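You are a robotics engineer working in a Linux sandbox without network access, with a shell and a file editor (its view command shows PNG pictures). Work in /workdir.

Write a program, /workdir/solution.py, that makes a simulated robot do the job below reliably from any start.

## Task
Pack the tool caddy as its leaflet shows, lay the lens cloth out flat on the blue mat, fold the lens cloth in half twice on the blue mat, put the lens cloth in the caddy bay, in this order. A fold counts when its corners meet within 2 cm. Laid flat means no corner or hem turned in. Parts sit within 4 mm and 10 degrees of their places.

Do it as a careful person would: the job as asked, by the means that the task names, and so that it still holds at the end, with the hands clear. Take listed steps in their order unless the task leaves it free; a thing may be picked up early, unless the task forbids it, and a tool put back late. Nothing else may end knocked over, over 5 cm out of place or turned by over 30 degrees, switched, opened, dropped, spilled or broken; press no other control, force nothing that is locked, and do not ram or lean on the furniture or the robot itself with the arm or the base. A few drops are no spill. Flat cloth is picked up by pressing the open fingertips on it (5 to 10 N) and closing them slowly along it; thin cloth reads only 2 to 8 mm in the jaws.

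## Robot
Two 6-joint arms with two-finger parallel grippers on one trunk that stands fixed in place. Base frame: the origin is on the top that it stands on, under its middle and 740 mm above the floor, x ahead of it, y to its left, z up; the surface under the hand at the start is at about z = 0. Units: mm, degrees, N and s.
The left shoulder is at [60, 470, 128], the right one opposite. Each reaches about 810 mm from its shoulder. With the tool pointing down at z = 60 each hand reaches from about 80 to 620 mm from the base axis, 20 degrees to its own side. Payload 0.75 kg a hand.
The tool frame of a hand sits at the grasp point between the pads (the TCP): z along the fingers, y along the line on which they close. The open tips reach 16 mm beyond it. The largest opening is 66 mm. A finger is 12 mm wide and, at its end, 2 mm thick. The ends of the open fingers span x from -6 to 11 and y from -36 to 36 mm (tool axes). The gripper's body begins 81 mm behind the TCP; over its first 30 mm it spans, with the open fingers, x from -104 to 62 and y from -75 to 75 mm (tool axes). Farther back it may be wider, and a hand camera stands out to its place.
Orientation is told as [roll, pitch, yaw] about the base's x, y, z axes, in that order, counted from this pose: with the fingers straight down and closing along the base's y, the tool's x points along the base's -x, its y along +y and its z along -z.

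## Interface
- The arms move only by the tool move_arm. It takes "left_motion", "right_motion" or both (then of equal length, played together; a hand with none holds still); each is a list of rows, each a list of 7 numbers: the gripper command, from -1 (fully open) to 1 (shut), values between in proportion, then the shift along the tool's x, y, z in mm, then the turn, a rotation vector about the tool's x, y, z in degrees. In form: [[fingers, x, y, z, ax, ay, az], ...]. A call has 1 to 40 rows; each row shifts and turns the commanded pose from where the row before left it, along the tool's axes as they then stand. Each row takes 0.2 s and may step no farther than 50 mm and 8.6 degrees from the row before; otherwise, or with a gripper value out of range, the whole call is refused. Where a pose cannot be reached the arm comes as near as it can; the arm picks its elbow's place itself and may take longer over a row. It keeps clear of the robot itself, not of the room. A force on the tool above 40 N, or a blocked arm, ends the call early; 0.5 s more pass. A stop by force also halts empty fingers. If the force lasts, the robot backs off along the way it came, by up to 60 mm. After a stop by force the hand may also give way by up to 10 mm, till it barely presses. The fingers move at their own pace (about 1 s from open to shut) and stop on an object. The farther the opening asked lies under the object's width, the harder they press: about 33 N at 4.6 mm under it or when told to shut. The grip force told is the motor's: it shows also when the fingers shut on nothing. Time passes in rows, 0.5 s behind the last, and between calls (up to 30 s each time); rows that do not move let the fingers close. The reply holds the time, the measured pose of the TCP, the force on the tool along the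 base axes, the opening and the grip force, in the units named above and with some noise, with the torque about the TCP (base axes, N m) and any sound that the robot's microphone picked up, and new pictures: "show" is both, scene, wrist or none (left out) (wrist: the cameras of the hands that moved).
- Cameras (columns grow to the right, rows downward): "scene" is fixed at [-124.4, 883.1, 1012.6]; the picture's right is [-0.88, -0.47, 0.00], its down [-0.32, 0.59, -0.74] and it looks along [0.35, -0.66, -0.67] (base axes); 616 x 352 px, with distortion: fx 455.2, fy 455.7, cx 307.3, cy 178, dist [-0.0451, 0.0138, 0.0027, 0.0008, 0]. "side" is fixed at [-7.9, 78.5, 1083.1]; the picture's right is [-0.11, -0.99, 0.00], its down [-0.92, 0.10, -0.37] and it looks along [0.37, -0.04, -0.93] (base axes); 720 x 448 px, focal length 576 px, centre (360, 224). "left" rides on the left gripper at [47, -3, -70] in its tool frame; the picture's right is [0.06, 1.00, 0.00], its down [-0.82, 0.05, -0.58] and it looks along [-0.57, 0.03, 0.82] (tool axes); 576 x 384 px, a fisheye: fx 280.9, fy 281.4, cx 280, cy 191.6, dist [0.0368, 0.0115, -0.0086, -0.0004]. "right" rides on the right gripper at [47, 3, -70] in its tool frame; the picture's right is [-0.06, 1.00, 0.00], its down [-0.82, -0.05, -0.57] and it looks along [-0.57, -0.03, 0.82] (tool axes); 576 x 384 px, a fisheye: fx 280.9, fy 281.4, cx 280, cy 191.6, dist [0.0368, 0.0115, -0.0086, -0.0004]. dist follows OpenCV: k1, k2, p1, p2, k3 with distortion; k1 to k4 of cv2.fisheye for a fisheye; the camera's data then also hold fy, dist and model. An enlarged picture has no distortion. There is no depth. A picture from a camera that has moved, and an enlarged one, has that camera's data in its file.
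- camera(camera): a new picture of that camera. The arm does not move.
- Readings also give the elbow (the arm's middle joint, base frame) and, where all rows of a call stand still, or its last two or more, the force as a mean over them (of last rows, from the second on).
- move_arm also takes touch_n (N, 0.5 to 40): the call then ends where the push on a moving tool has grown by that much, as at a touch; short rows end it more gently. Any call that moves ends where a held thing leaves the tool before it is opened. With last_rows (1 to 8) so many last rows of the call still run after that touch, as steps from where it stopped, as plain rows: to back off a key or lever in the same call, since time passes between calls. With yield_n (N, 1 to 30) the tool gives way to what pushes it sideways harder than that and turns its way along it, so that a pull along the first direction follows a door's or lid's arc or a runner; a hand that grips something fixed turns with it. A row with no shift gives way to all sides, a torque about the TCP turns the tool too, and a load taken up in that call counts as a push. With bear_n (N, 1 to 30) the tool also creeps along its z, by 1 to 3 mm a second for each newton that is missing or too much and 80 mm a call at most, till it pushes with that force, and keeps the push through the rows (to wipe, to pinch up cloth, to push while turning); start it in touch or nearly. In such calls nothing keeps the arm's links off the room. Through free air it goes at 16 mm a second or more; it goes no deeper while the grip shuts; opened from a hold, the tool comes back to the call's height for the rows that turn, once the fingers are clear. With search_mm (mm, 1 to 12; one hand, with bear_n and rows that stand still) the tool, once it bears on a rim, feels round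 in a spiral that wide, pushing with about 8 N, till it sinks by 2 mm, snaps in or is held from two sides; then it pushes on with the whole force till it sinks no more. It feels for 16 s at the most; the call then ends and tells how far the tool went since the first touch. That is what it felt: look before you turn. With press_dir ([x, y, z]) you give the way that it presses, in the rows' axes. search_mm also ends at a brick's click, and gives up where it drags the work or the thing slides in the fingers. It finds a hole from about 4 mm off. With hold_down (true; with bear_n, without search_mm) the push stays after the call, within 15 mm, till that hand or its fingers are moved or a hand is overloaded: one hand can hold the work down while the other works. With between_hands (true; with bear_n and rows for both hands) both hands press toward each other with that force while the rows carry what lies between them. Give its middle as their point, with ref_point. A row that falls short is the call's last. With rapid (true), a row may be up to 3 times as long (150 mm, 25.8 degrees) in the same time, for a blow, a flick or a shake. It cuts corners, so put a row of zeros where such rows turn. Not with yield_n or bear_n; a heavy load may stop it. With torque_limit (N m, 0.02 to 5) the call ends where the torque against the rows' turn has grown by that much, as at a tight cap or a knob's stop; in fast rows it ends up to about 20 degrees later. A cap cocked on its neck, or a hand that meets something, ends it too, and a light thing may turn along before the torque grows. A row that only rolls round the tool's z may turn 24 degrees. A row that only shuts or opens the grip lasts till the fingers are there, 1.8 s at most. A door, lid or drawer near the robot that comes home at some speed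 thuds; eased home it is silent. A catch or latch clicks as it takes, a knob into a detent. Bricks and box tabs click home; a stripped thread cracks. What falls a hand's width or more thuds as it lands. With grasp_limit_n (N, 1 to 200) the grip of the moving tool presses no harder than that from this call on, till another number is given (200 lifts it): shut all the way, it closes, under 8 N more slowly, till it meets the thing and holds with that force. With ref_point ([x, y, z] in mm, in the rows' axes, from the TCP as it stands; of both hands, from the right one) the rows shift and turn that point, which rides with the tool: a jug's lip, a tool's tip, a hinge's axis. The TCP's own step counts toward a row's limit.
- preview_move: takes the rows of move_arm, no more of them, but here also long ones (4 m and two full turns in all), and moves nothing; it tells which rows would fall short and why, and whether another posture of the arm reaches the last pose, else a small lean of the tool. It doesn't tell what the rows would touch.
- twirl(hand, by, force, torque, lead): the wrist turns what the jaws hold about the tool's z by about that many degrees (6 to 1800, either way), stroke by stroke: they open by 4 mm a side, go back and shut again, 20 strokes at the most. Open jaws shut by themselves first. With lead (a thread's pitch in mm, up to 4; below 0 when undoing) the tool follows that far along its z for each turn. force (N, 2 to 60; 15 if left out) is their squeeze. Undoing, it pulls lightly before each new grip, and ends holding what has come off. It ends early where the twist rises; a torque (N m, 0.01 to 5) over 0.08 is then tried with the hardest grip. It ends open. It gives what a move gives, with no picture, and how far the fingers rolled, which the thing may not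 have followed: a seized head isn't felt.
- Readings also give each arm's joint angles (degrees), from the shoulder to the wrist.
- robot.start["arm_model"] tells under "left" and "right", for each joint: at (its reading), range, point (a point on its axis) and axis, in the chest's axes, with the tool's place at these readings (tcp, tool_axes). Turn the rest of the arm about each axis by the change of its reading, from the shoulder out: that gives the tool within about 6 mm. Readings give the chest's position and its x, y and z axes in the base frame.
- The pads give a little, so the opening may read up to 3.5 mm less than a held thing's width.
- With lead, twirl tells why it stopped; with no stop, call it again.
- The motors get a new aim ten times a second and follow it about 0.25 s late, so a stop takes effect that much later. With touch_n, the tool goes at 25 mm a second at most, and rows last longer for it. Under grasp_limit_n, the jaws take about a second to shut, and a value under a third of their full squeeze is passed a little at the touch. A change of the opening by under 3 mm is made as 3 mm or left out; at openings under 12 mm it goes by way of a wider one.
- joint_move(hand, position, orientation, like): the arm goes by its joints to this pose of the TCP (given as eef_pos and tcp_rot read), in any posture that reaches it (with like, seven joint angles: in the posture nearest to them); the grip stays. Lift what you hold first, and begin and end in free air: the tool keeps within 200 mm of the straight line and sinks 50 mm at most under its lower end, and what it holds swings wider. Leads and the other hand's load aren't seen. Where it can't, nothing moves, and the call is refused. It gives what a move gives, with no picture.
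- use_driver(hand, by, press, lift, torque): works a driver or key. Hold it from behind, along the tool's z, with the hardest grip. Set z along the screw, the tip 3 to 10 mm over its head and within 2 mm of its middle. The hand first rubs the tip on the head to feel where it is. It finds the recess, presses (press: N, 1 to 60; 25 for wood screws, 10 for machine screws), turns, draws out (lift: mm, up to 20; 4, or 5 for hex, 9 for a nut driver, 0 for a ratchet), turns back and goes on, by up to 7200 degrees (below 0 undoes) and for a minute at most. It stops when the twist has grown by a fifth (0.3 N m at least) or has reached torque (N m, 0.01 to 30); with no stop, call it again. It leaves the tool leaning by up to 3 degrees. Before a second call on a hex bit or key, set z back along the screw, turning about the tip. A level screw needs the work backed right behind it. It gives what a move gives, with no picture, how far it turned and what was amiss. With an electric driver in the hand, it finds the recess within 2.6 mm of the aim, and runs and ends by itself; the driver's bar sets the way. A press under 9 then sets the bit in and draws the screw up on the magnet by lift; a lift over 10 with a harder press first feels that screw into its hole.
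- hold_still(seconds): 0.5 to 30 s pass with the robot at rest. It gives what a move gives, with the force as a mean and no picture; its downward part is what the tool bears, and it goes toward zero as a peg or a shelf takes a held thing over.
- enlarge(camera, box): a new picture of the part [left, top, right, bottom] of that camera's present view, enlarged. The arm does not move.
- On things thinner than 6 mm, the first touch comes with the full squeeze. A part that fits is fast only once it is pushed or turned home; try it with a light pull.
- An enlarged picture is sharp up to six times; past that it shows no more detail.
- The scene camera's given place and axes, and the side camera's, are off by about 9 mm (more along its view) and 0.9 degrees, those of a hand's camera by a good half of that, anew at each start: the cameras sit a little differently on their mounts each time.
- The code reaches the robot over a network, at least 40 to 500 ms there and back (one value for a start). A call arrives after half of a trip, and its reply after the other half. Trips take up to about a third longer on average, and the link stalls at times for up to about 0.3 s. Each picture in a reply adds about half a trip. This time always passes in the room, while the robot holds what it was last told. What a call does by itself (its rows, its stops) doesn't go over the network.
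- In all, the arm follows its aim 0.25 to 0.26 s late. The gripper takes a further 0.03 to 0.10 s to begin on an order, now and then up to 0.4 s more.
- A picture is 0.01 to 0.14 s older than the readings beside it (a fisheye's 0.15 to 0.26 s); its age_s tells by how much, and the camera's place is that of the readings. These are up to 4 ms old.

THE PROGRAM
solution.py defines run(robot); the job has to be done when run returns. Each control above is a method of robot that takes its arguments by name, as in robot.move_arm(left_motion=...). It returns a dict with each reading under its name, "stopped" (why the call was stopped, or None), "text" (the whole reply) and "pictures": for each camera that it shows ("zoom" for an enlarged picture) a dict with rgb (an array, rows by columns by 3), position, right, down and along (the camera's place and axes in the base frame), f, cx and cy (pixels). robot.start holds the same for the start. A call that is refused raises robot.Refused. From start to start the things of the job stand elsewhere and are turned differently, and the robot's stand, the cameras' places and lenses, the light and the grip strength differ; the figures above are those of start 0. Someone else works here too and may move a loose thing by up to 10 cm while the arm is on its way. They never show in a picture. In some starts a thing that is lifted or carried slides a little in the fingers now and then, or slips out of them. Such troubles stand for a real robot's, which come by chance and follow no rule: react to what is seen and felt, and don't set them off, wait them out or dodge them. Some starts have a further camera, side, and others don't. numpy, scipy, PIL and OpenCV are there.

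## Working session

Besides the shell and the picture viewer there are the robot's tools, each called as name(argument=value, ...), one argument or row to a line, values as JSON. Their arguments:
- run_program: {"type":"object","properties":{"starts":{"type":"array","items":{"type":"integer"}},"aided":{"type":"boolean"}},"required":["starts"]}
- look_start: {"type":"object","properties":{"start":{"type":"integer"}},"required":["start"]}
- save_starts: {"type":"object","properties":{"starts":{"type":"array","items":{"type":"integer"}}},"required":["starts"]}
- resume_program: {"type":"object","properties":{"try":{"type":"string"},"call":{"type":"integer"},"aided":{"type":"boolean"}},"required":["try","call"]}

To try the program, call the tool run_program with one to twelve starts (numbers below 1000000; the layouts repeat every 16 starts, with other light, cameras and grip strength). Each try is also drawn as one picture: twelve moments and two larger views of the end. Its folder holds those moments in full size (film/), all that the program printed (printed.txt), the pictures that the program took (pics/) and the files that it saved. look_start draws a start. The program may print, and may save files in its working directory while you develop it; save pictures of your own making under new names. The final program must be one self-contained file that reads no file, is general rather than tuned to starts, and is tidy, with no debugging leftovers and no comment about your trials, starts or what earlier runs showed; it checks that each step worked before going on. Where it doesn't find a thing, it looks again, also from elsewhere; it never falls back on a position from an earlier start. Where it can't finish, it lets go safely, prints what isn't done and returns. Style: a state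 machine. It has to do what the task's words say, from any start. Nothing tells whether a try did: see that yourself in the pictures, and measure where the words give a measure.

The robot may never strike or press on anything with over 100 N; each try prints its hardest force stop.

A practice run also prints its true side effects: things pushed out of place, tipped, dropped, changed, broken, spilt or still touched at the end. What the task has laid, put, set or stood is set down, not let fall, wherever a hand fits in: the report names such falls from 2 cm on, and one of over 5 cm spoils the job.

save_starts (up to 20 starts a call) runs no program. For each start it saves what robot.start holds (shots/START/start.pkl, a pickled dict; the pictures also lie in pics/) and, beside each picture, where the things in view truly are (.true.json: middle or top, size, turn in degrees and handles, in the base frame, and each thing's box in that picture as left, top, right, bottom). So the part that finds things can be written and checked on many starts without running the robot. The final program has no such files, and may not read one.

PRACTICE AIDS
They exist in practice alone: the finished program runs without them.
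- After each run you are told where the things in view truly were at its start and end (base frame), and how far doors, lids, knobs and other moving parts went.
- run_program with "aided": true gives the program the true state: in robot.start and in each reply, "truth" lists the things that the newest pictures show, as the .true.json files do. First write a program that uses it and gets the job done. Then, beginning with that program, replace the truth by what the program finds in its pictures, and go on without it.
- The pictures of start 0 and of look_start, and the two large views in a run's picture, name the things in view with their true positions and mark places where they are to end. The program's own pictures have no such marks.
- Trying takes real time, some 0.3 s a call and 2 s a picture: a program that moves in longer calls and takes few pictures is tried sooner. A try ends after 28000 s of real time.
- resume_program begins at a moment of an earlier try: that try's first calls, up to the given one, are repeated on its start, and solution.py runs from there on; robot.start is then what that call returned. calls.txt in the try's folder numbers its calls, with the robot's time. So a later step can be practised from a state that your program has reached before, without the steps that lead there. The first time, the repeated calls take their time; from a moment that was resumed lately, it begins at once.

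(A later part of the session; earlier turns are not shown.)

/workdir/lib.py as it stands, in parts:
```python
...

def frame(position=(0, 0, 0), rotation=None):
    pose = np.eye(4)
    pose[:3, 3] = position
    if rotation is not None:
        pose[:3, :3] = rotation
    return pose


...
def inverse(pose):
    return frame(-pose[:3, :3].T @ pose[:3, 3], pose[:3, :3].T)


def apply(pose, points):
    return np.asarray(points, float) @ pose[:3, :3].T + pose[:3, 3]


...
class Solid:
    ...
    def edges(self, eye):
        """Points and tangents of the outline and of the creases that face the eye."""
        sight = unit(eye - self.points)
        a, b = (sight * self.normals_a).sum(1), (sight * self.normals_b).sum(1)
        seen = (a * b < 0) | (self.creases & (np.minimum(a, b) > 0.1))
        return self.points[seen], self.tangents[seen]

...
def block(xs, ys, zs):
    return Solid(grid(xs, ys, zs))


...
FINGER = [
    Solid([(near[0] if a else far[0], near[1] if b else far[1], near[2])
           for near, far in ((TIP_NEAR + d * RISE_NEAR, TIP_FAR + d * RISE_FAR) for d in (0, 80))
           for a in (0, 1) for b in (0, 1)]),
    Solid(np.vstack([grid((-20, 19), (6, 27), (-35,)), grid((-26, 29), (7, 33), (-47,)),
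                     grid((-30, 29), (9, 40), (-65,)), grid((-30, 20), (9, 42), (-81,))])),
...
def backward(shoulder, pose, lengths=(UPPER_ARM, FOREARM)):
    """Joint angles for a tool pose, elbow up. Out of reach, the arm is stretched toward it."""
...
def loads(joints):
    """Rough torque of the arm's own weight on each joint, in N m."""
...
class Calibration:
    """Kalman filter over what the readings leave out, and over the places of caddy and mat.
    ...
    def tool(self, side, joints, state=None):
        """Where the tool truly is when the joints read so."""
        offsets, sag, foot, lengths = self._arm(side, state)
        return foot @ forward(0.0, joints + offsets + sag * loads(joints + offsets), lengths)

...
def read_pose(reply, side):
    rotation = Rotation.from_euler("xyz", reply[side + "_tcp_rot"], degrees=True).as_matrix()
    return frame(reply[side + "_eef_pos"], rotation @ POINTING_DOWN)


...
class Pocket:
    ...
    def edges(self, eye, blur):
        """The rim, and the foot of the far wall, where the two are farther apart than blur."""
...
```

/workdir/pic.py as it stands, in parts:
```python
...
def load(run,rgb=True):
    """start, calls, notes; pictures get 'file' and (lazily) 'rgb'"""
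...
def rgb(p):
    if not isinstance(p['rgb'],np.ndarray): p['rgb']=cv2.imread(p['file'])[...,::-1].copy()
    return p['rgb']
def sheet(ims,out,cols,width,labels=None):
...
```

```bash
cd /workdir; cat src/d_fixtures.py src/e_workplace.py
```

```text
# ---------------------------------------------------------------- caddy, mat and fingers

# The caddy's axes: x from its middle toward the bay, y to the left, z up from the top it stands on.
FOAM_TOP, POCKET_FLOOR, RIM_TOP = 24.2, 12.6, 27.0
CADDY_HALF = np.array([178.0, 106.0])
BAY_MIDDLE, BAY_HALF, BAY_FLOOR = np.array([90.0, 0.0]), np.array([82.0, 100.0]), 7.0
MAT_HALF, MAT_TOP = 155.0, 2.0


@dataclass
class Pocket:
    middle: tuple
    size: tuple             # one number if round
    colour: str = ""

    def __post_init__(self):
        if len(self.size) == 1:
            angles = np.radians(np.arange(0, 360, 9))
            normals = np.c_[np.cos(angles), np.sin(angles)]
            outline = normals * (self.size[0] - 0.2) / 2
        else:
            outline, normals = rectangle((np.array(self.size) - 0.2) / 2, 3.5)
        self.outline = np.c_[outline + self.middle, np.full(len(outline), FOAM_TOP)]
        self.normals = np.c_[normals, np.zeros(len(normals))]

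    def holds(self, points, margin):
        offset = np.abs(points[:, :2] - self.middle)
        if len(self.size) == 1:
            return np.hypot(*offset.T) < self.size[0] / 2 - margin
        return (offset < np.array(self.size) / 2 - margin).all(1)

    def edges(self, eye, blur):
        """The rim, and the foot of the far wall, where the two are farther apart than blur."""
        sight = eye - self.outline
        wall = -(sight * self.normals).sum(1) / sight[:, 2] * (FOAM_TOP - POCKET_FLOOR)
        foot = self.outline - (FOAM_TOP - POCKET_FLOOR) * UP
        exit_points = foot + (eye - foot) * (FOAM_TOP - POCKET_FLOOR) / (eye[2] - POCKET_FLOOR)
        rim_seen = (wall <= 0) | (wall > blur)
        foot_seen = (wall > blur) & self.holds(exit_points, blur / 2)
        tangents = np.cross(UP, self.normals)
        return (np.vstack([self.outline[rim_seen], foot[foot_seen]]),
                np.vstack([tangents[rim_seen], tangents[foot_seen]]))


def rectangle(half, spacing):
    """Points along a rectangle's sides, and the outward normals there."""
    points, normals = [], []
    for axis, sign in itertools.product((0, 1), (-1, 1)):
        reach = half[1 - axis] - 0.6 * spacing
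        for along in np.linspace(-reach, reach, int(2 * reach / spacing) + 1):
            points.append(np.roll((sign * half[axis], along), axis))
            normals.append(np.roll((sign, 0.0), axis))
    return np.array(points), np.array(normals)


def level(points, height):
    return np.c_[np.asarray(points, float)[:, :2], np.full(len(points), float(height))]


POCKETS = {
    "black spool": Pocket((-29.3, -77.4), (34,)),
    "red spool": Pocket((-29.3, -29.25), (34,), "red"),
    "tip cleaner": Pocket((-29.3, 20.85), (40,)),
    "solder spool": Pocket((-29.3, 74.95), (42,), "blue"),
    "multimeter": Pocket((-97.6, 52.05), (52, 86), "yellow"),
    "left battery": Pocket((-97.6, -10.15), (28, 19), "orange"),
    "right battery": Pocket((-97.6, -41.3), (28, 19), "orange"),
    "flux bottle": Pocket((-97.6, -79.3), (30,)),
    "solder pump": Pocket((-152.85, 22.9), (23, 142.2), "green"),
    "tip pack": Pocket((-152.85, -77.35), (26, 30), "purple"),
}


def caddy_edges(eye, filled=()):
    """Edges of the empty pockets, and where the foam meets the caddy's walls."""
    blur = max(0.013 * eye[2], 1.2)
    parts = [pocket.edges(eye, blur) for name, pocket in POCKETS.items() if name not in filled]
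    points, normals = rectangle((88.1, 102.4), 6.0)
    points = level(points + (-85.75, 0), FOAM_TOP)
    facing = ((eye - points)[:, :2] * normals).sum(1) < 0
    clear_of_corners = (points[:, 0] > -165) | (np.abs(points[:, 1]) < 93)
    seen = facing & clear_of_corners & (normals[:, 0] < 0.5)
    parts.append((points[seen], np.cross(UP, level(normals[seen], 0))))
    return tuple(np.vstack(arrays) for arrays in zip(*parts))


def caddy_marks(picture, blur):
    """Marks for the caddy's orange rim and bay, its grey foam and its coloured pockets."""
    maps = {name: picture.colour(name) for name in HUES}
    orange = blurred(maps["orange"], blur)
    rim, normals = rectangle(CADDY_HALF - 2, 14.0)
    divider = grid((4,), span(90, 15))
    marks = [(level(np.vstack([rim, divider]), RIM_TOP - 1), orange, 3.0),
             (level(grid(span(60, 30), span(80, 40)) + BAY_MIDDLE, BAY_FLOOR), orange, 1.0),
             (level(rim + 14 * normals, 5), orange, -1.0),
             (level(grid((-5, -62, -133), span(90, 20)), FOAM_TOP), blurred(sum(maps.values()), blur), -1.5)]
    for pocket in POCKETS.values():
        if pocket.colour:
            inner = pocket.middle + 0.6 * (pocket.outline[::4, :2] - pocket.middle)
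            marks.append((level(inner, FOAM_TOP - 4), blurred(maps[pocket.colour], blur), 0.5))
    return marks


def mat_edges(eye):
    points, normals = rectangle((MAT_HALF, MAT_HALF), 8.0)
    return level(points, MAT_TOP - 0.3), np.cross(UP, level(normals, 0))


def mat_marks(picture, blur):
    blue = blurred(picture.colour("blue"), blur)
    points, normals = rectangle((MAT_HALF, MAT_HALF), 14.0)
    return [(level(points - 5 * normals, MAT_TOP), blue, 1.0), (level(points + 5 * normals, MAT_TOP), blue, -1.0)]


def finger_outline(opening):
    """Points on the fingers' outlines as the hand's camera sees them, tangents and normals."""
    tip = TIP_NEAR * (1, 0, 1) - TIP_FAR * (1, 0, 1)
    lines = ((TIP_NEAR, RISE_NEAR, np.linspace(2, 24, 23), (1, 0.5, 0.6)),
             (TIP_FAR, RISE_FAR, np.linspace(2, 34, 25), (0, -1, 0)),
             (TIP_FAR, tip / 10, np.linspace(2, 8, 7), (0, -1, 0)))
    rows = [((corner + d * way + (0, opening / 2, 0)) * flip, unit(way) * flip, unit(normal) * flip)
            for corner, way, distances, normal in lines for d in distances
            for flip in np.array([(1, -1, 1), (1, 1, 1)])]
    return np.swapaxes(rows, 0, 1)


def top_view(picture, image, low, high, cell, height=0.0):
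    """An image laid on the level at a height, indexed by x and y, and where it could be seen."""
    xs, ys = (np.arange(low[axis], high[axis], cell) for axis in (0, 1))
    points = level(grid(xs, ys), height)
    values = sample(image, picture.project(points))
    return values.reshape((len(xs), len(ys)) + image.shape[2:]), picture.shows(points).reshape(len(xs), len(ys))


def find_flat(picture, marks, yaws, cell=6.0):
    """Likeliest upright pose of a large marked thing anywhere in front of the robot."""
    low, high, size = np.array([-150.0, -900.0]), np.array([950.0, 900.0]), int(230 / cell)
    views = []
    for points, image, weight in marks:
        view, seen = top_view(picture, image, low, high, cell, points[:, 2].mean())
        views.append(np.where(seen, view, 0.4).astype(np.float32))
    best = (-np.inf, None)
    for yaw in yaws:
        total = 0
        for (points, _, weight), view in zip(marks, views):
            kernel = np.zeros((2 * size + 1, 2 * size + 1), np.float32)
            cells = np.round((points @ about_z(yaw).T)[:, :2] / cell).astype(int) + size
            np.add.at(kernel, tuple(cells.T), weight / len(points))
            total = total + cv2.matchTemplate(view, kernel, cv2.TM_CCORR)
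        place = np.unravel_index(total.argmax(), total.shape)
        if total[place] > best[0]:
            best = (total[place], upright(*(low + (np.array(place) + size) * cell), yaw))
    return best[1]


class Locator:
    """Finds the caddy, the mat and the fingers in pictures, and calibrates the arms by them."""

    def __init__(self, calibration):
        self.calibration = calibration

    def _track(self, picture, name, edges, marks, masked, least):
        expected, spread, slopes = self.calibration.expect(picture, name)
        vagueness = np.sqrt(np.trace(spread[:3, :3]))
        start = expected
        if vagueness > 3:
            start, _ = search(picture, expected, spread, marks(picture, 4.0), rounds=3)
            start, _ = search(picture, start, spread / 16, marks(picture, 1.5), rounds=3)
        fit = fit_edges(picture, edges, expected, spread, start, (8, 6, 4, 3, 2, 2), masked)
        surprise = fit.change @ np.linalg.solve(spread, fit.change)
        self.last = fit, surprise
        if fit.matches < least or fit.share < 0.65 or surprise > 60:
            return None
        self.calibration.learn(fit, spread, slopes)
        picture.tool, picture.camera = (self.calibration.place(name) @ inverse(fit.pose) @ pose
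                                        for pose in (picture.tool, picture.camera))
        return fit

    def caddy(self, picture, filled=(), hidden=None):
        """Fits the caddy. On success the picture's poses become exact with regard to it."""
        def masked(points):
            return ~picture.shows(points) | (hidden(points) if hidden else False)

        return self._track(picture, "caddy", lambda eye: caddy_edges(eye, filled), caddy_marks, masked, 50)

    def mat(self, picture, hidden=None):
        caddy = self.calibration.place("caddy")
        body = Solid(apply(caddy, grid(*zip(-CADDY_HALF, CADDY_HALF), (0, RIM_TOP))), spacing=500)

        def masked(points):
            return (~picture.shows(points) | body.hides(picture.camera[:3, 3], points, 3)
                    | (hidden(points) if hidden else False))

        return self._track(picture, "mat", mat_edges, mat_marks, masked, 25)

    def find_caddy(self, picture, filled=(), hidden=None):
        self.calibration.refresh(picture)
        self.calibration.put("caddy", find_flat(picture, caddy_marks(picture, 3.0), np.arange(-180, 180, 7.5)))
        return self.caddy(picture, filled, hidden)

    def find_mat(self, picture):
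        self.calibration.refresh(picture)
        marks = mat_marks(picture, 3.0)
        marks.append((level(grid(span(120, 30), span(120, 30)), MAT_TOP), marks[0][1], 1.0))
        self.calibration.put("mat", find_flat(picture, marks, np.arange(-45, 45, 5.0)))
        return self.mat(picture)

    def fingers(self, picture):
        """Fits the fingers' outline, seen against the mat, to place the camera on its mount."""
        expected, spread, slopes = self.calibration.expect(picture, "fingers")
        points, tangents, normals = finger_outline(picture.opening)
        blue = picture.colour("blue") * ramp(picture.value, 45, 70)
        start = expected
        for blur, gap, share in ((6, 2.5, 1), (2, 1.0, 1 / 25)):
            image = blurred(blue, blur)
            start, score = search(picture, start, spread * share,
                                  [(points + gap * normals, image, 1.0), (points - gap * normals, image, -1.0)])
        fit = fit_edges(picture, lambda eye: (points, tangents), expected, spread, start)
        self.last = fit, score
        if fit.share < 0.7:
            return None
        self.calibration.learn(fit, spread, slopes)
        return fit


# ---------------------------------------------------------------- getting ready

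class Workplace(Body):
    """The robot at its table: it finds caddy and mat there, and calibrates its arms by them."""

    TRAVEL = 130.0          # the tool passes over everything on the table at this height
    CADDY_VIEWS = ((260, 100, -10, 10), (260, -20, -10, -10), (260, 60, 5, -15), (220, 140, -25, 0),
                   (220, -60, -20, 0), (200, 10, -25, 15))
    MAT_VIEWS = ((380, -40, -20, 0), (330, -100, -15, 10), (330, 20, -15, -10), (300, -60, 0, -15),
                 (300, -140, -25, 0))

    def __init__(self, robot):
        super().__init__(robot)
        self.locator = Locator(self.calibration)

    @property
    def caddy(self):
        return self.calibration.place("caddy")

    @property
    def mat(self):
        return self.calibration.place("mat")

    def travel(self, arm, pose, look=False, pace=40.0, height=TRAVEL):
        """Swings the hand to a pose, over the things on the table."""
        ends = [raised(end, max(0.0, height - end[2, 3])) for end in (arm.pose, pose)]
        path = arm.line(arm.pose, ends[0], pace / 2) + arm.line(*ends, pace, swing=True)
        return self.follow({arm: path + arm.line(ends[1], pose, pace / 2)}, look)

    def park(self, arm):
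        self.travel(arm, hand_pose(arm.shoulder * (1, 0.92, 0) + (240, 0, 210), 0))

    def view(self, arm, pose):
        self.travel(arm, pose, look=True, height=min(self.TRAVEL, max(pose[2, 3], arm.pose[2, 3])))
        return self.look(arm)

    def views(self, arm, poses):
        """Pictures from those of the poses that the arm reaches."""
        return (self.view(arm, pose) for pose in poses if arm.reaches(pose))

    def calibrate_right(self):
        arm = self.right
        sweep = [gaze((330, y, 20), 400, yaw, -15) for y, yaw in ((-140, 50), (-20, 70), (-330, 15), (-140, 100))]
        if not any(self.locator.find_caddy(picture) for picture in self.views(arm, sweep)):
            raise Failed("the caddy was not found")
        pockets = apply(self.caddy, (-85, 0, 20))
        fits = [self.locator.caddy(picture)
                for picture in self.views(arm, [gaze(pockets, *view) for view in self.CADDY_VIEWS])]
        sweep = [gaze((370, y, 0), 420, yaw, -5) for y, yaw in ((140, 70), (200, 90), (40, 50))]
        if not any(self.locator.find_mat(picture) for picture in self.views(arm, sweep)):
            raise Failed("the mat was not found")
        for picture in self.views(arm, [gaze(self.mat[:3, 3], 330, 50, -10)]):
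            self.locator.mat(picture)
        if sum(map(bool, fits)) < 3 or not self.find_fingers(arm):
            raise Failed("the right arm could not be calibrated")

    def calibrate_left(self):
        poses = [gaze(self.mat[:3, 3], *view) for view in self.MAT_VIEWS]
        fits = [self.locator.mat(picture) for picture in self.views(self.left, poses)]
        if sum(map(bool, fits)) < 3 or not self.find_fingers(self.left):
            raise Failed("the left arm could not be calibrated")

    def find_fingers(self, arm):
        """Looks at the fingers against the mat."""
        bearing = heading(self.mat[:3, 3] - arm.shoulder)
        spot = self.mat[:3, 3] - about_z(bearing) @ (60, 0, 0)
        poses = [gaze(spot, 200, bearing, ahead, slant=34) for ahead in range(0, 31, 5)]
        pose = next(filter(arm.reaches, poses), poses[-1])
        fits = []
        for width in (24, WIDEST):
            arm.set_opening(width)
            self.travel(arm, pose, height=pose[2, 3])
            self.wait(arm, 4, look=True)
            fits.append(self.locator.fingers(self.look(arm)))
        return any(fits)

    def get_ready(self):
        for arm in (self.left, self.right):
            arm.reset_aim()
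        self.park(self.left)
        self.calibrate_right()
        self.park(self.right)
        self.calibrate_left()
        self.park(self.left)
```

```bash
cd /workdir; cat dev/log.py dev/cloth.py dev/cl5.py build.py pic.py
```

```text
import pickle, time, base64
class Logged:
    def __init__(self, robot):
        self._robot=robot; self.start=robot.start; self.Refused=robot.Refused; self.calls=[]; self.notes=[]
    def __getattr__(self, name):
        def call(**kw):
            r=getattr(self._robot,name)(**kw)
            slim=dict(r); slim['pictures']={k:{**v,'rgb':int(v['rgb'].sum())} for k,v in r.get('pictures',{}).items()}
            self.calls.append((name,kw,slim))
            if r.get('stopped'): print('  call',len(self.calls),name,'stopped:',r['stopped'])
            return r
        return call
    def note(self,*a): self.notes.append((len(self.calls),)+a)
    def save(self):
        pickle.dump((dict(self.start),self.calls,self.notes),open('log.pkl','wb'))
def snapshot(body):
    return dict(cal=body.calibration.__dict__, arms={a.side:(a.aim,a.grip,a.friction.__dict__) for a in (body.left,body.right)})
def restore(robot,snap):
    body=Workplace.__new__(Workplace); body.robot=robot; body.reply=robot.start
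    body.calibration=Calibration.__new__(Calibration); body.calibration.__dict__.update(snap['cal'])
    body.left,body.right=(Arm(robot,body.calibration,s) for s in ('left','right'))
    for a in (body.left,body.right):
        a.aim,a.grip,f=snap['arms'][a.side]; a.friction.__dict__.update(f)
    body.locator=Locator(body.calibration)
    return body
def snap(body,tag=''):
    body.robot.note('snap',pickle.dumps(snapshot(body))); print('snap',tag,'at',len(body.robot.calls))
def begin(robot):
    if 'SNAP' in globals(): return restore(robot,pickle.loads(base64.b64decode(SNAP)))
    w=Workplace(robot); w.get_ready(); snap(w); return w
def shot(w,box=None,cam='side'):
    r=w.robot.enlarge(camera=cam,box=box) if box else w.robot.camera(camera=cam)
    c=truth(r,'lens cloth')
    if c: print('   [%d] cloth'%len(w.robot.calls),c[0]['own_corners'],c[0]['lies_open'],c[0]['top_z'])
    return c[0] if c else None
def truth(reply,name):
    return [t for t in (reply.get('truth') or []) if t['name']==name]
def run(robot):
    np.set_printoptions(suppress=True,precision=2,linewidth=200)
    robot=Logged(robot)
    try: trial(robot)
    finally: robot.save()
def tips(point,yaw,lean=(0,0)):
    P=hand_pose(point,yaw,lean)@frame(-TIP)
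    return raised(P,5*abs(P[2,0]))
def tip_of(arm): return apply(arm.pose,TIP)
def reach_tips(arm,point,yaw,least=0,way=None,most=60):
    way=unit(np.subtract(point,arm.shoulder)[:2]) if way is None else np.array(way,float)
    for a in np.arange(least,most+1,2.0):
        P=tips(point,yaw,way*a)
        if arm.reaches(P) and w_reach(arm,P)<588: return P
    print('  !! unreachable',arm.side,point); return P
def w_reach(arm,P): return np.linalg.norm(P[:3,3]-200*P[:3,2]-arm.shoulder)
def together(w,goals,pace=15,**k):
    """goals: arm -> list of poses (same count); synchronised segments"""
    paths={a:[] for a in goals}; last={a:a.pose for a in goals}
    for i in range(len(next(iter(goals.values())))):
        n=max(len(a.line(last[a],g[i],pace)) for a,g in goals.items())
        for a,g in goals.items():
            paths[a]+=a.line(last[a],g[i],pace,count=n); last[a]=g[i]
    return w.follow(paths,**k)
def press(w,goals,force=9.5):
    depth={a:-0.5 for a in goals}
    together(w,{a:[raised(P,6)] for a,P in goals.items()},pace=10)
    for k in range(6):
        w.follow({a:[raised(P,-depth[a])] for a,P in goals.items()},free=False)
        if all(abs(a.force[2]-force)<2.5 for a in goals): break
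        for a in goals: depth[a]+=np.clip((force-a.force[2])/a.stiffness,-4,4)
    print('  press',k+1,*[(a.side,round(depth[a],1),a.force,tip_of(a)-apply(goals[a],TIP)) for a in goals])
def grip(w,arms,width,rows=3,**k):
    g=1-2*width/66
    w.play({a:[a.aim]*(rows+3*(width==0)) for a in arms},grips={a:np.linspace(a.grip,g,rows+1)[1:] for a in arms},**k)
    print('  grip',*[(a.side,a.opening,a.squeeze,a.force) for a in arms])
MATBOX=[170,140,430,370]
def own(w,c,maty=190):
    return apply(w.mat@inverse(upright(370,maty)),np.array(c['own_corners']))
def corner_grip(corner,side_dir,hem_dir,width=40,depth=22,inset=12):
    """side_dir: from the corner along the side edge (closing line); hem_dir: along the held hem"""
    p=np.array(corner,float)+side_dir*(depth-width/2)+hem_dir*inset; p[2]=2.8
    return p
def trial(robot):
    w=begin(robot); R,L=w.right,w.left; m=w.mat[:3,3]
    T=truth(robot.start,'lens cloth')[0]; C=np.array(T['own_corners'])
    maty=truth(w.reply,'blue mat') or truth(robot.start,'blue mat'); maty=maty[0]['top'][1] if maty else round(m[1]/50-.8)*50+40
    var=int(C[0][1]); W={-391:24,-535:24,-484:30,-491:30,-413:20,-441:24}[var]; FLAP=4; print('variant',var,W,maty)
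    cam='side' if 'side' in robot.start['pictures'] else 'scene'
    def see(park=True):
        c=shot(w,[150,140,450,380] if cam=='side' else None,cam)
        if c is None:
            w.view(L,gaze(m,330,-70,-20)); c=truth(w.reply,'lens cloth')[0]; print('   cloth',c['own_corners'],c['lies_open'],c['top_z'])
        return own(w,c,maty),c['lies_open']
    def overview():
        w.park(R); w.view(L,gaze(m-(20,20,0),300,-70,-25,slant=40)); return see()
    C=apply(w.caddy@inverse(upright(392,maty-280)),C)
    end=(C[2]+C[3])/2; along=unit((C[0]+C[1])/2-end); spot=end+16*along; spot[2]=1; yaw=heading(-along)
    P=tips(spot,yaw); w.travel(R,raised(P,50),look=True); press(w,{R:P}); grip(w,[R],0)
    w.move(R,raised(P,30),tips(spot+(-90,0,150),yaw),reach_tips(R,(330,-350,350),yaw,20),pace=30)
    hd=-15 if maty>150 else -5; d=about_z(hd)[:,0]; wide=np.array([245,m[1]-(55 if maty>150 else 35),0])
    def at(s,z): return reach_tips(R,wide+s*d+z*UP,hd)
    w.move(R,at(-30,340),swing=True,pace=35)
    w.move(R,*[at(s,z) for s,z in [(-30,235),(50,165),(140,80),(200,30),(222,12)]],pace=25); grip(w,[R],50,1)
    w.move(R,R.pose@frame((0,0,-80)),pace=25)
    C,op=overview(); snap(w)
    def grab(arm,corner,nxt,sign):
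        sd=unit((nxt-corner)*(1,1,0)); hd=np.cross(UP,sd)*sign
        arm.set_opening(W); yaw=heading(hd)
        P=reach_tips(arm,corner_grip(corner,sd,hd,W,W+FLAP+1,11),yaw,0,hd[:2])
        w.travel(arm,raised(P,35),look=True,height=90); press(w,{arm:P}); grip(w,[arm],0,2)
        w.move(arm,raised(P,12),pace=8,look=True); print('  holds',arm.side,arm.opening); return arm.opening>0.8
    def hem(C):
        i=int(np.argmin([C[k][0]+C[(k+1)%4][0] for k in range(4)])); a,b=i,(i+1)%4; na,nb=(i-1)%4,(i+2)%4
        return (a,na,b,nb) if C[a][1]>C[b][1] else (b,nb,a,na)
    def both(pts,yr,yl,**k):
        together(w,{R:[reach_tips(R,(x,yr,z),90,10,unit((0.25,1))) for x,z in pts],L:[tips((x,yl,z),-90,(0,-10)) for x,z in pts]},**k)
    def let_go():
        grip(w,[R,L],24,1,look=True); together(w,{a:[moved(a.pose,(12,0,10)),moved(a.pose,(12,0,70))] for a in (R,L)},pace=20)
    for it in range(3):
        l,ln,r,rn=hem(C)
        if not grab(L,C[l],C[ln],-1): return
        gap=np.linalg.norm(C[l]-C[r])
        if gap<200:
            w.move(L,tips(tip_of(L)+(0,max(0,140-gap),3),yaw_of(L.pose@frame(rotation=POINTING_DOWN)),(0,-30)),pace=12); C,_=see()
        if not grab(R,C[r],C[rn],1): return
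        yr=m[1]-143+11+(10 if maty<150 else 0); yl=yr+214; far=468-W-FLAP
        both([(250,50),(240,150),(195,250)],yr,yl,pace=25); shot(w,None,'scene')
        both([(180,215),(265,150),(370,60),(far-20,16),(far,9)],yr,yl,pace=20); see(); let_go()
        C,op=overview(); snap(w)
        if op>0.9: break
    else: return
    l,ln,r,rn=hem(C)
    if not grab(L,C[l],C[ln],-1) or not grab(R,C[r],C[rn],1): return
    def arc(a,start,goal,yaw,lean,way):
        span_=np.linalg.norm((goal-start)[:2])
        return [reach_tips(a,(start+(goal-start)*s)*(1,1,0)+UP*(h*span_+z),yaw,lean,way) for s,h,z in [(.12,.16,10),(.35,.36,8),(.5,.42,8),(.65,.34,8),(.88,.12,10),(1,0,11)]]
    goal={a:C[n]+unit(C[c]-C[n])*(W+FLAP-6)+unit(C[o]-C[n])*11 for a,c,n,o in ((L,l,ln,rn),(R,r,rn,ln))}
    together(w,{R:arc(R,tip_of(R),goal[R],90,10,unit((0.25,1))),L:arc(L,tip_of(L),goal[L],-90,10,(0,-1))},pace=15); see(); let_go()
    C,op=overview(); snap(w); print('FOLD1',np.linalg.norm(C[l]-C[ln]),np.linalg.norm(C[r]-C[rn]))
    sd=unit((C[rn]-C[ln])*(1,1,0)); back=np.cross(sd,UP); W2=W+6
    P=tips((C[ln]+back*60+sd*(W2/2+FLAP+2))*(1,1,0)+3.5*UP,heading(-back)); L.set_opening(W2)
    w.travel(L,raised(P,35),look=True,height=90); press(w,{L:P}); grip(w,[L],0,2); w.move(L,raised(P,15),pace=8,look=True); print('  holds',L.opening); see()
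    w.move(L,*arc(L,tip_of(L),C[rn]+back*60-sd*(W2+FLAP-6)+3*UP,heading(-back),0,None),pace=15); see()
    grip(w,[L],24,1,look=True); w.move(L,moved(L.pose,(0,-12,10)),moved(L.pose,(0,-12,70)),pace=20)
    C,op=overview(); snap(w); print('FOLD2',[round(np.linalg.norm(a-b)) for a,b in itertools.combinations(C,2)])
import sys,glob,pickle,base64
s=''.join(open(f).read() for f in sorted(glob.glob('/workdir/src/*.py')))
open('/workdir/lib.py','w').write(s)
for f in sys.argv[1:]:
    if '@' in f:   # run@call : embed the snapshot taken at that call
        run,call=f.split('@'); notes=pickle.load(open(f'/workdir/runs/{run}/log.pkl','rb'))[2]
        blob=[n[2] for n in notes if n[1]=='snap' and n[0]==int(call)][-1]
        s+='\n\nSNAP=%r\n'%base64.b64encode(blob)
    else: s+='\n\n'+open(f).read()
open('/workdir/solution.py','w').write(s)
compile(s,'solution.py','exec')
import sys,glob,pickle,os,cv2,numpy as np
def load(run,rgb=True):
    """start, calls, notes; pictures get 'file' and (lazily) 'rgb'"""
    d=run if os.path.isdir(run) else 'runs/'+run
    st,calls,notes=pickle.load(open(d+'/log.pkl','rb'))
    files={}
    for f in sorted(glob.glob(d+'/pics/*.png'),key=lambda f:int(os.path.basename(f).split('_')[0])):
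        n,cam=os.path.basename(f)[:-4].split('_',1); files.setdefault(cam,[]).append(f)
    need={}
    for c in calls:
        for cam,p in c[2]['pictures'].items(): need.setdefault(cam,[]).append(p)
    for cam,ps in need.items():
        for p,f in zip(ps,files[cam][-len(ps):]): p['file']=f
    return st,calls,notes
def rgb(p):
    if not isinstance(p['rgb'],np.ndarray): p['rgb']=cv2.imread(p['file'])[...,::-1].copy()
    return p['rgb']
def sheet(ims,out,cols,width,labels=None):
    cell=width//cols; rs=[cv2.resize(i,(cell,int(i.shape[0]*cell/i.shape[1])),interpolation=cv2.INTER_AREA if cell<i.shape[1] else cv2.INTER_CUBIC) for i in ims]
    rows=[]
    for k in range(0,len(rs),cols):
        h=max(i.shape[0] for i in rs[k:k+cols]); row=np.zeros((h,cell*cols,3),np.uint8)
        for j,i in enumerate(rs[k:k+cols]):
            row[:i.shape[0],j*cell:(j+1)*cell]=i
            if labels: cv2.putText(row,str(labels[k+j]),(j*cell+4,14),0,0.5,(255,0,255),1)
        rows.append(row)
    cv2.imwrite(out,np.vstack(rows)[...,::-1])
if __name__=='__main__':   # pic.py run cols width sel...   sel: N | A-B | cam:A-B
    out='tmp/a.png'
    if os.path.exists(out): os.remove(out)
    st,calls,notes=load(sys.argv[1]); ims=[];lab=[]
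    for s in sys.argv[4:]:
        cam,_,s=s.rpartition(':'); a,_,b=s.partition('-')
        for n in range(int(a),min(int(b or a),len(calls))+1):
            for c,p in calls[n-1][2]['pictures'].items():
                if not cam or c in cam.split(','): ims.append(rgb(p)); lab.append(f'{n} {c}')
    print(len(ims),'pictures'); sheet(ims,out,int(sys.argv[2]),int(sys.argv[3]),lab)
```

```bash
cd /workdir; ls runs runs/012_start0; cat runs/012_start0/printed.txt | head -50; python3 pic.py 012_start0 4 1400 40-60
```

```text
runs:
002_start0
004_start0
004_start1
004_start10
004_start4
005_start0
006_start0
006_start1
006_start2
007_start0
008_start0
009_start0
010_start0
011_start0
012_start0
012_start1
012_start3
012_start5
012_start6
012_start8

runs/012_start0:
calls.txt
film
film.png
log.pkl
pics
printed.txt
solution.py
snap  at 26
variant -391 24 190.0
  press 5 ('right', np.float64(3.0), array([-3.61, -0.43, 10.19]), array([ 1.27, -0.31,  0.79]))
  grip ('right', 3.0, 32.7, array([-2.3 , -0.93, 10.46]))
  grip ('right', 50.2, 0.0, array([2.12, 3.54, 1.  ]))
   [42] cloth [[251.0, 170.0, 3.0], [231.0, 63.0, 3.0], [474.0, 70.0, 3.0], [474.0, 97.0, 17.0]] 0.35 42.0
snap  at 42
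  press 2 ('left', np.float64(2.4), array([-0.32,  0.25, 10.9 ]), array([ 0.11, -0.48,  0.47]))
  call 47 move_arm stopped: stopped in row 1 (left hand): the held thing left the tool; the commanded pose is now the measured one
  grip ('left', 10.6, 1.9, array([0. , 0.9, 0.2]))
  holds left 1.5
   [51] cloth [[272.0, 207.0, 15.0], [231.0, 63.0, 3.0], [474.0, 70.0, 3.0], [470.0, 101.0, 3.0]] 0.41 41.0
  press 6 ('right', np.float64(-24.5), array([ -3.68, -12.59,  18.03]), array([ 2.95,  9.94, 58.79]))
  grip ('right', 0.0, 25.4, array([ -3.65, -12.92,  18.44]))
  holds right 0.0
6 pictures
```

View /workdir/tmp/a.png

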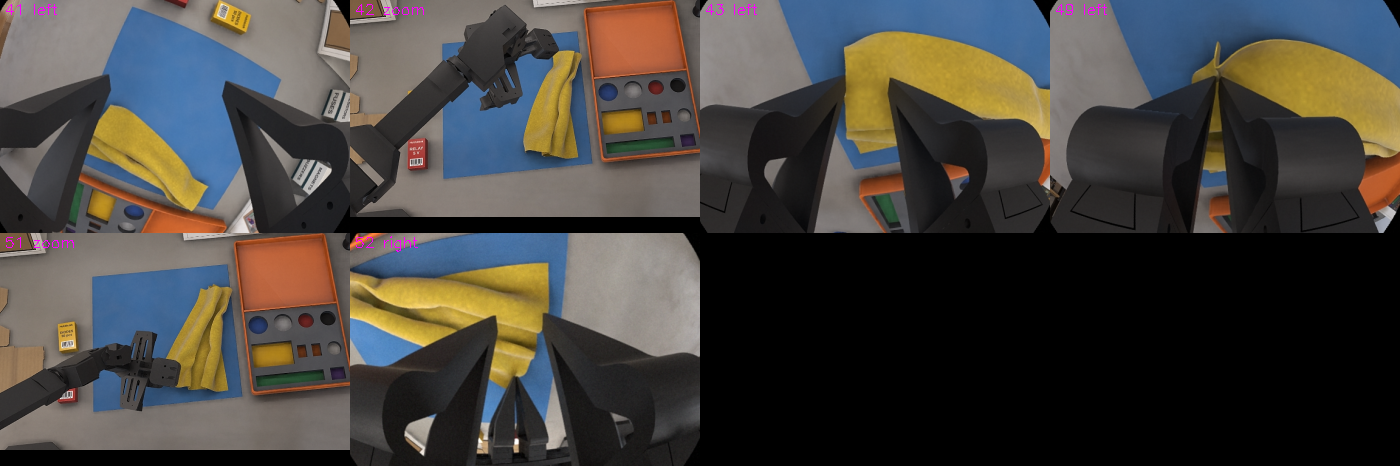

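View /workdir/start0/pics/000_scene.png

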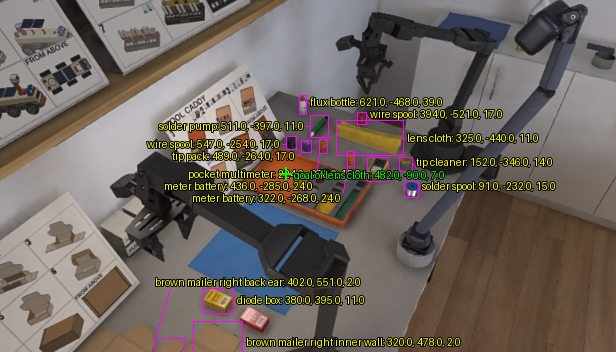

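```bash
cd /workdir; cat > tmp/hand.py <<'E'
import sys,pickle; sys.path.insert(0,'/workdir')
from lib import *
import pic
HAND=[block((-18,18),(-75,75),(-108,-81)),block((-104,-20),(-27,27),(-135,-81)),block((30,62),(-17,17),(-100,-64)),block((-32,32),(-36,36),(-215,-100))]
ims=[]
for run,n in (('012_start0',51),('012_start0',42),('012_start1',51),('011_start0',None)):
    st,calls,notes=pic.load(run)
    snaps=[x for x in notes if x[1]=='snap']
    if not snaps: continue
    cal=Calibration.__new__(Calibration); cal.__dict__.update(pickle.loads(snaps[0][2])['cal'])
    if n is None or 'zoom' not in calls[n-1][2]['pictures']: continue
    p=calls[n-1][2]['pictures']['zoom']; im=pic.rgb(p).copy(); im=(255*(im/255.)**0.6).astype(np.uint8)
    r=[c[2] for c in calls[:n] if 'left_eef_pos' in c[2]][-1]
    T=cal.tool('left',backward(cal.shoulder['left'],read_pose(r,'left')))
    Rm=np.c_[p['right'],p['down'],p['along']]; eye=np.array(p['position'])
    for S in HAND+FINGER:
        pts,_=S.edges(apply(inverse(T),eye)); q=(apply(T,pts)-eye)@Rm; uv=q[:,:2]/q[:,2:]*p['f']+(p['cx'],p['cy'])
        for u in uv: cv2.circle(im,tuple(int(x) for x in u),1,(0,255,0),-1)
    q=(apply(T,[[0,0,-90]])-eye)@Rm; c=(q[:,:2]/q[:,2:]*p['f']+(p['cx'],p['cy']))[0].astype(int)
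    im=cv2.copyMakeBorder(im,200,200,200,200,0); ims.append(im[c[1]+200-170:c[1]+200+170,c[0]+200-190:c[0]+200+190])
pic.sheet(ims,'tmp/a.png',3,1500)
E
python3 tmp/hand.py
```

```text
(no output)
```

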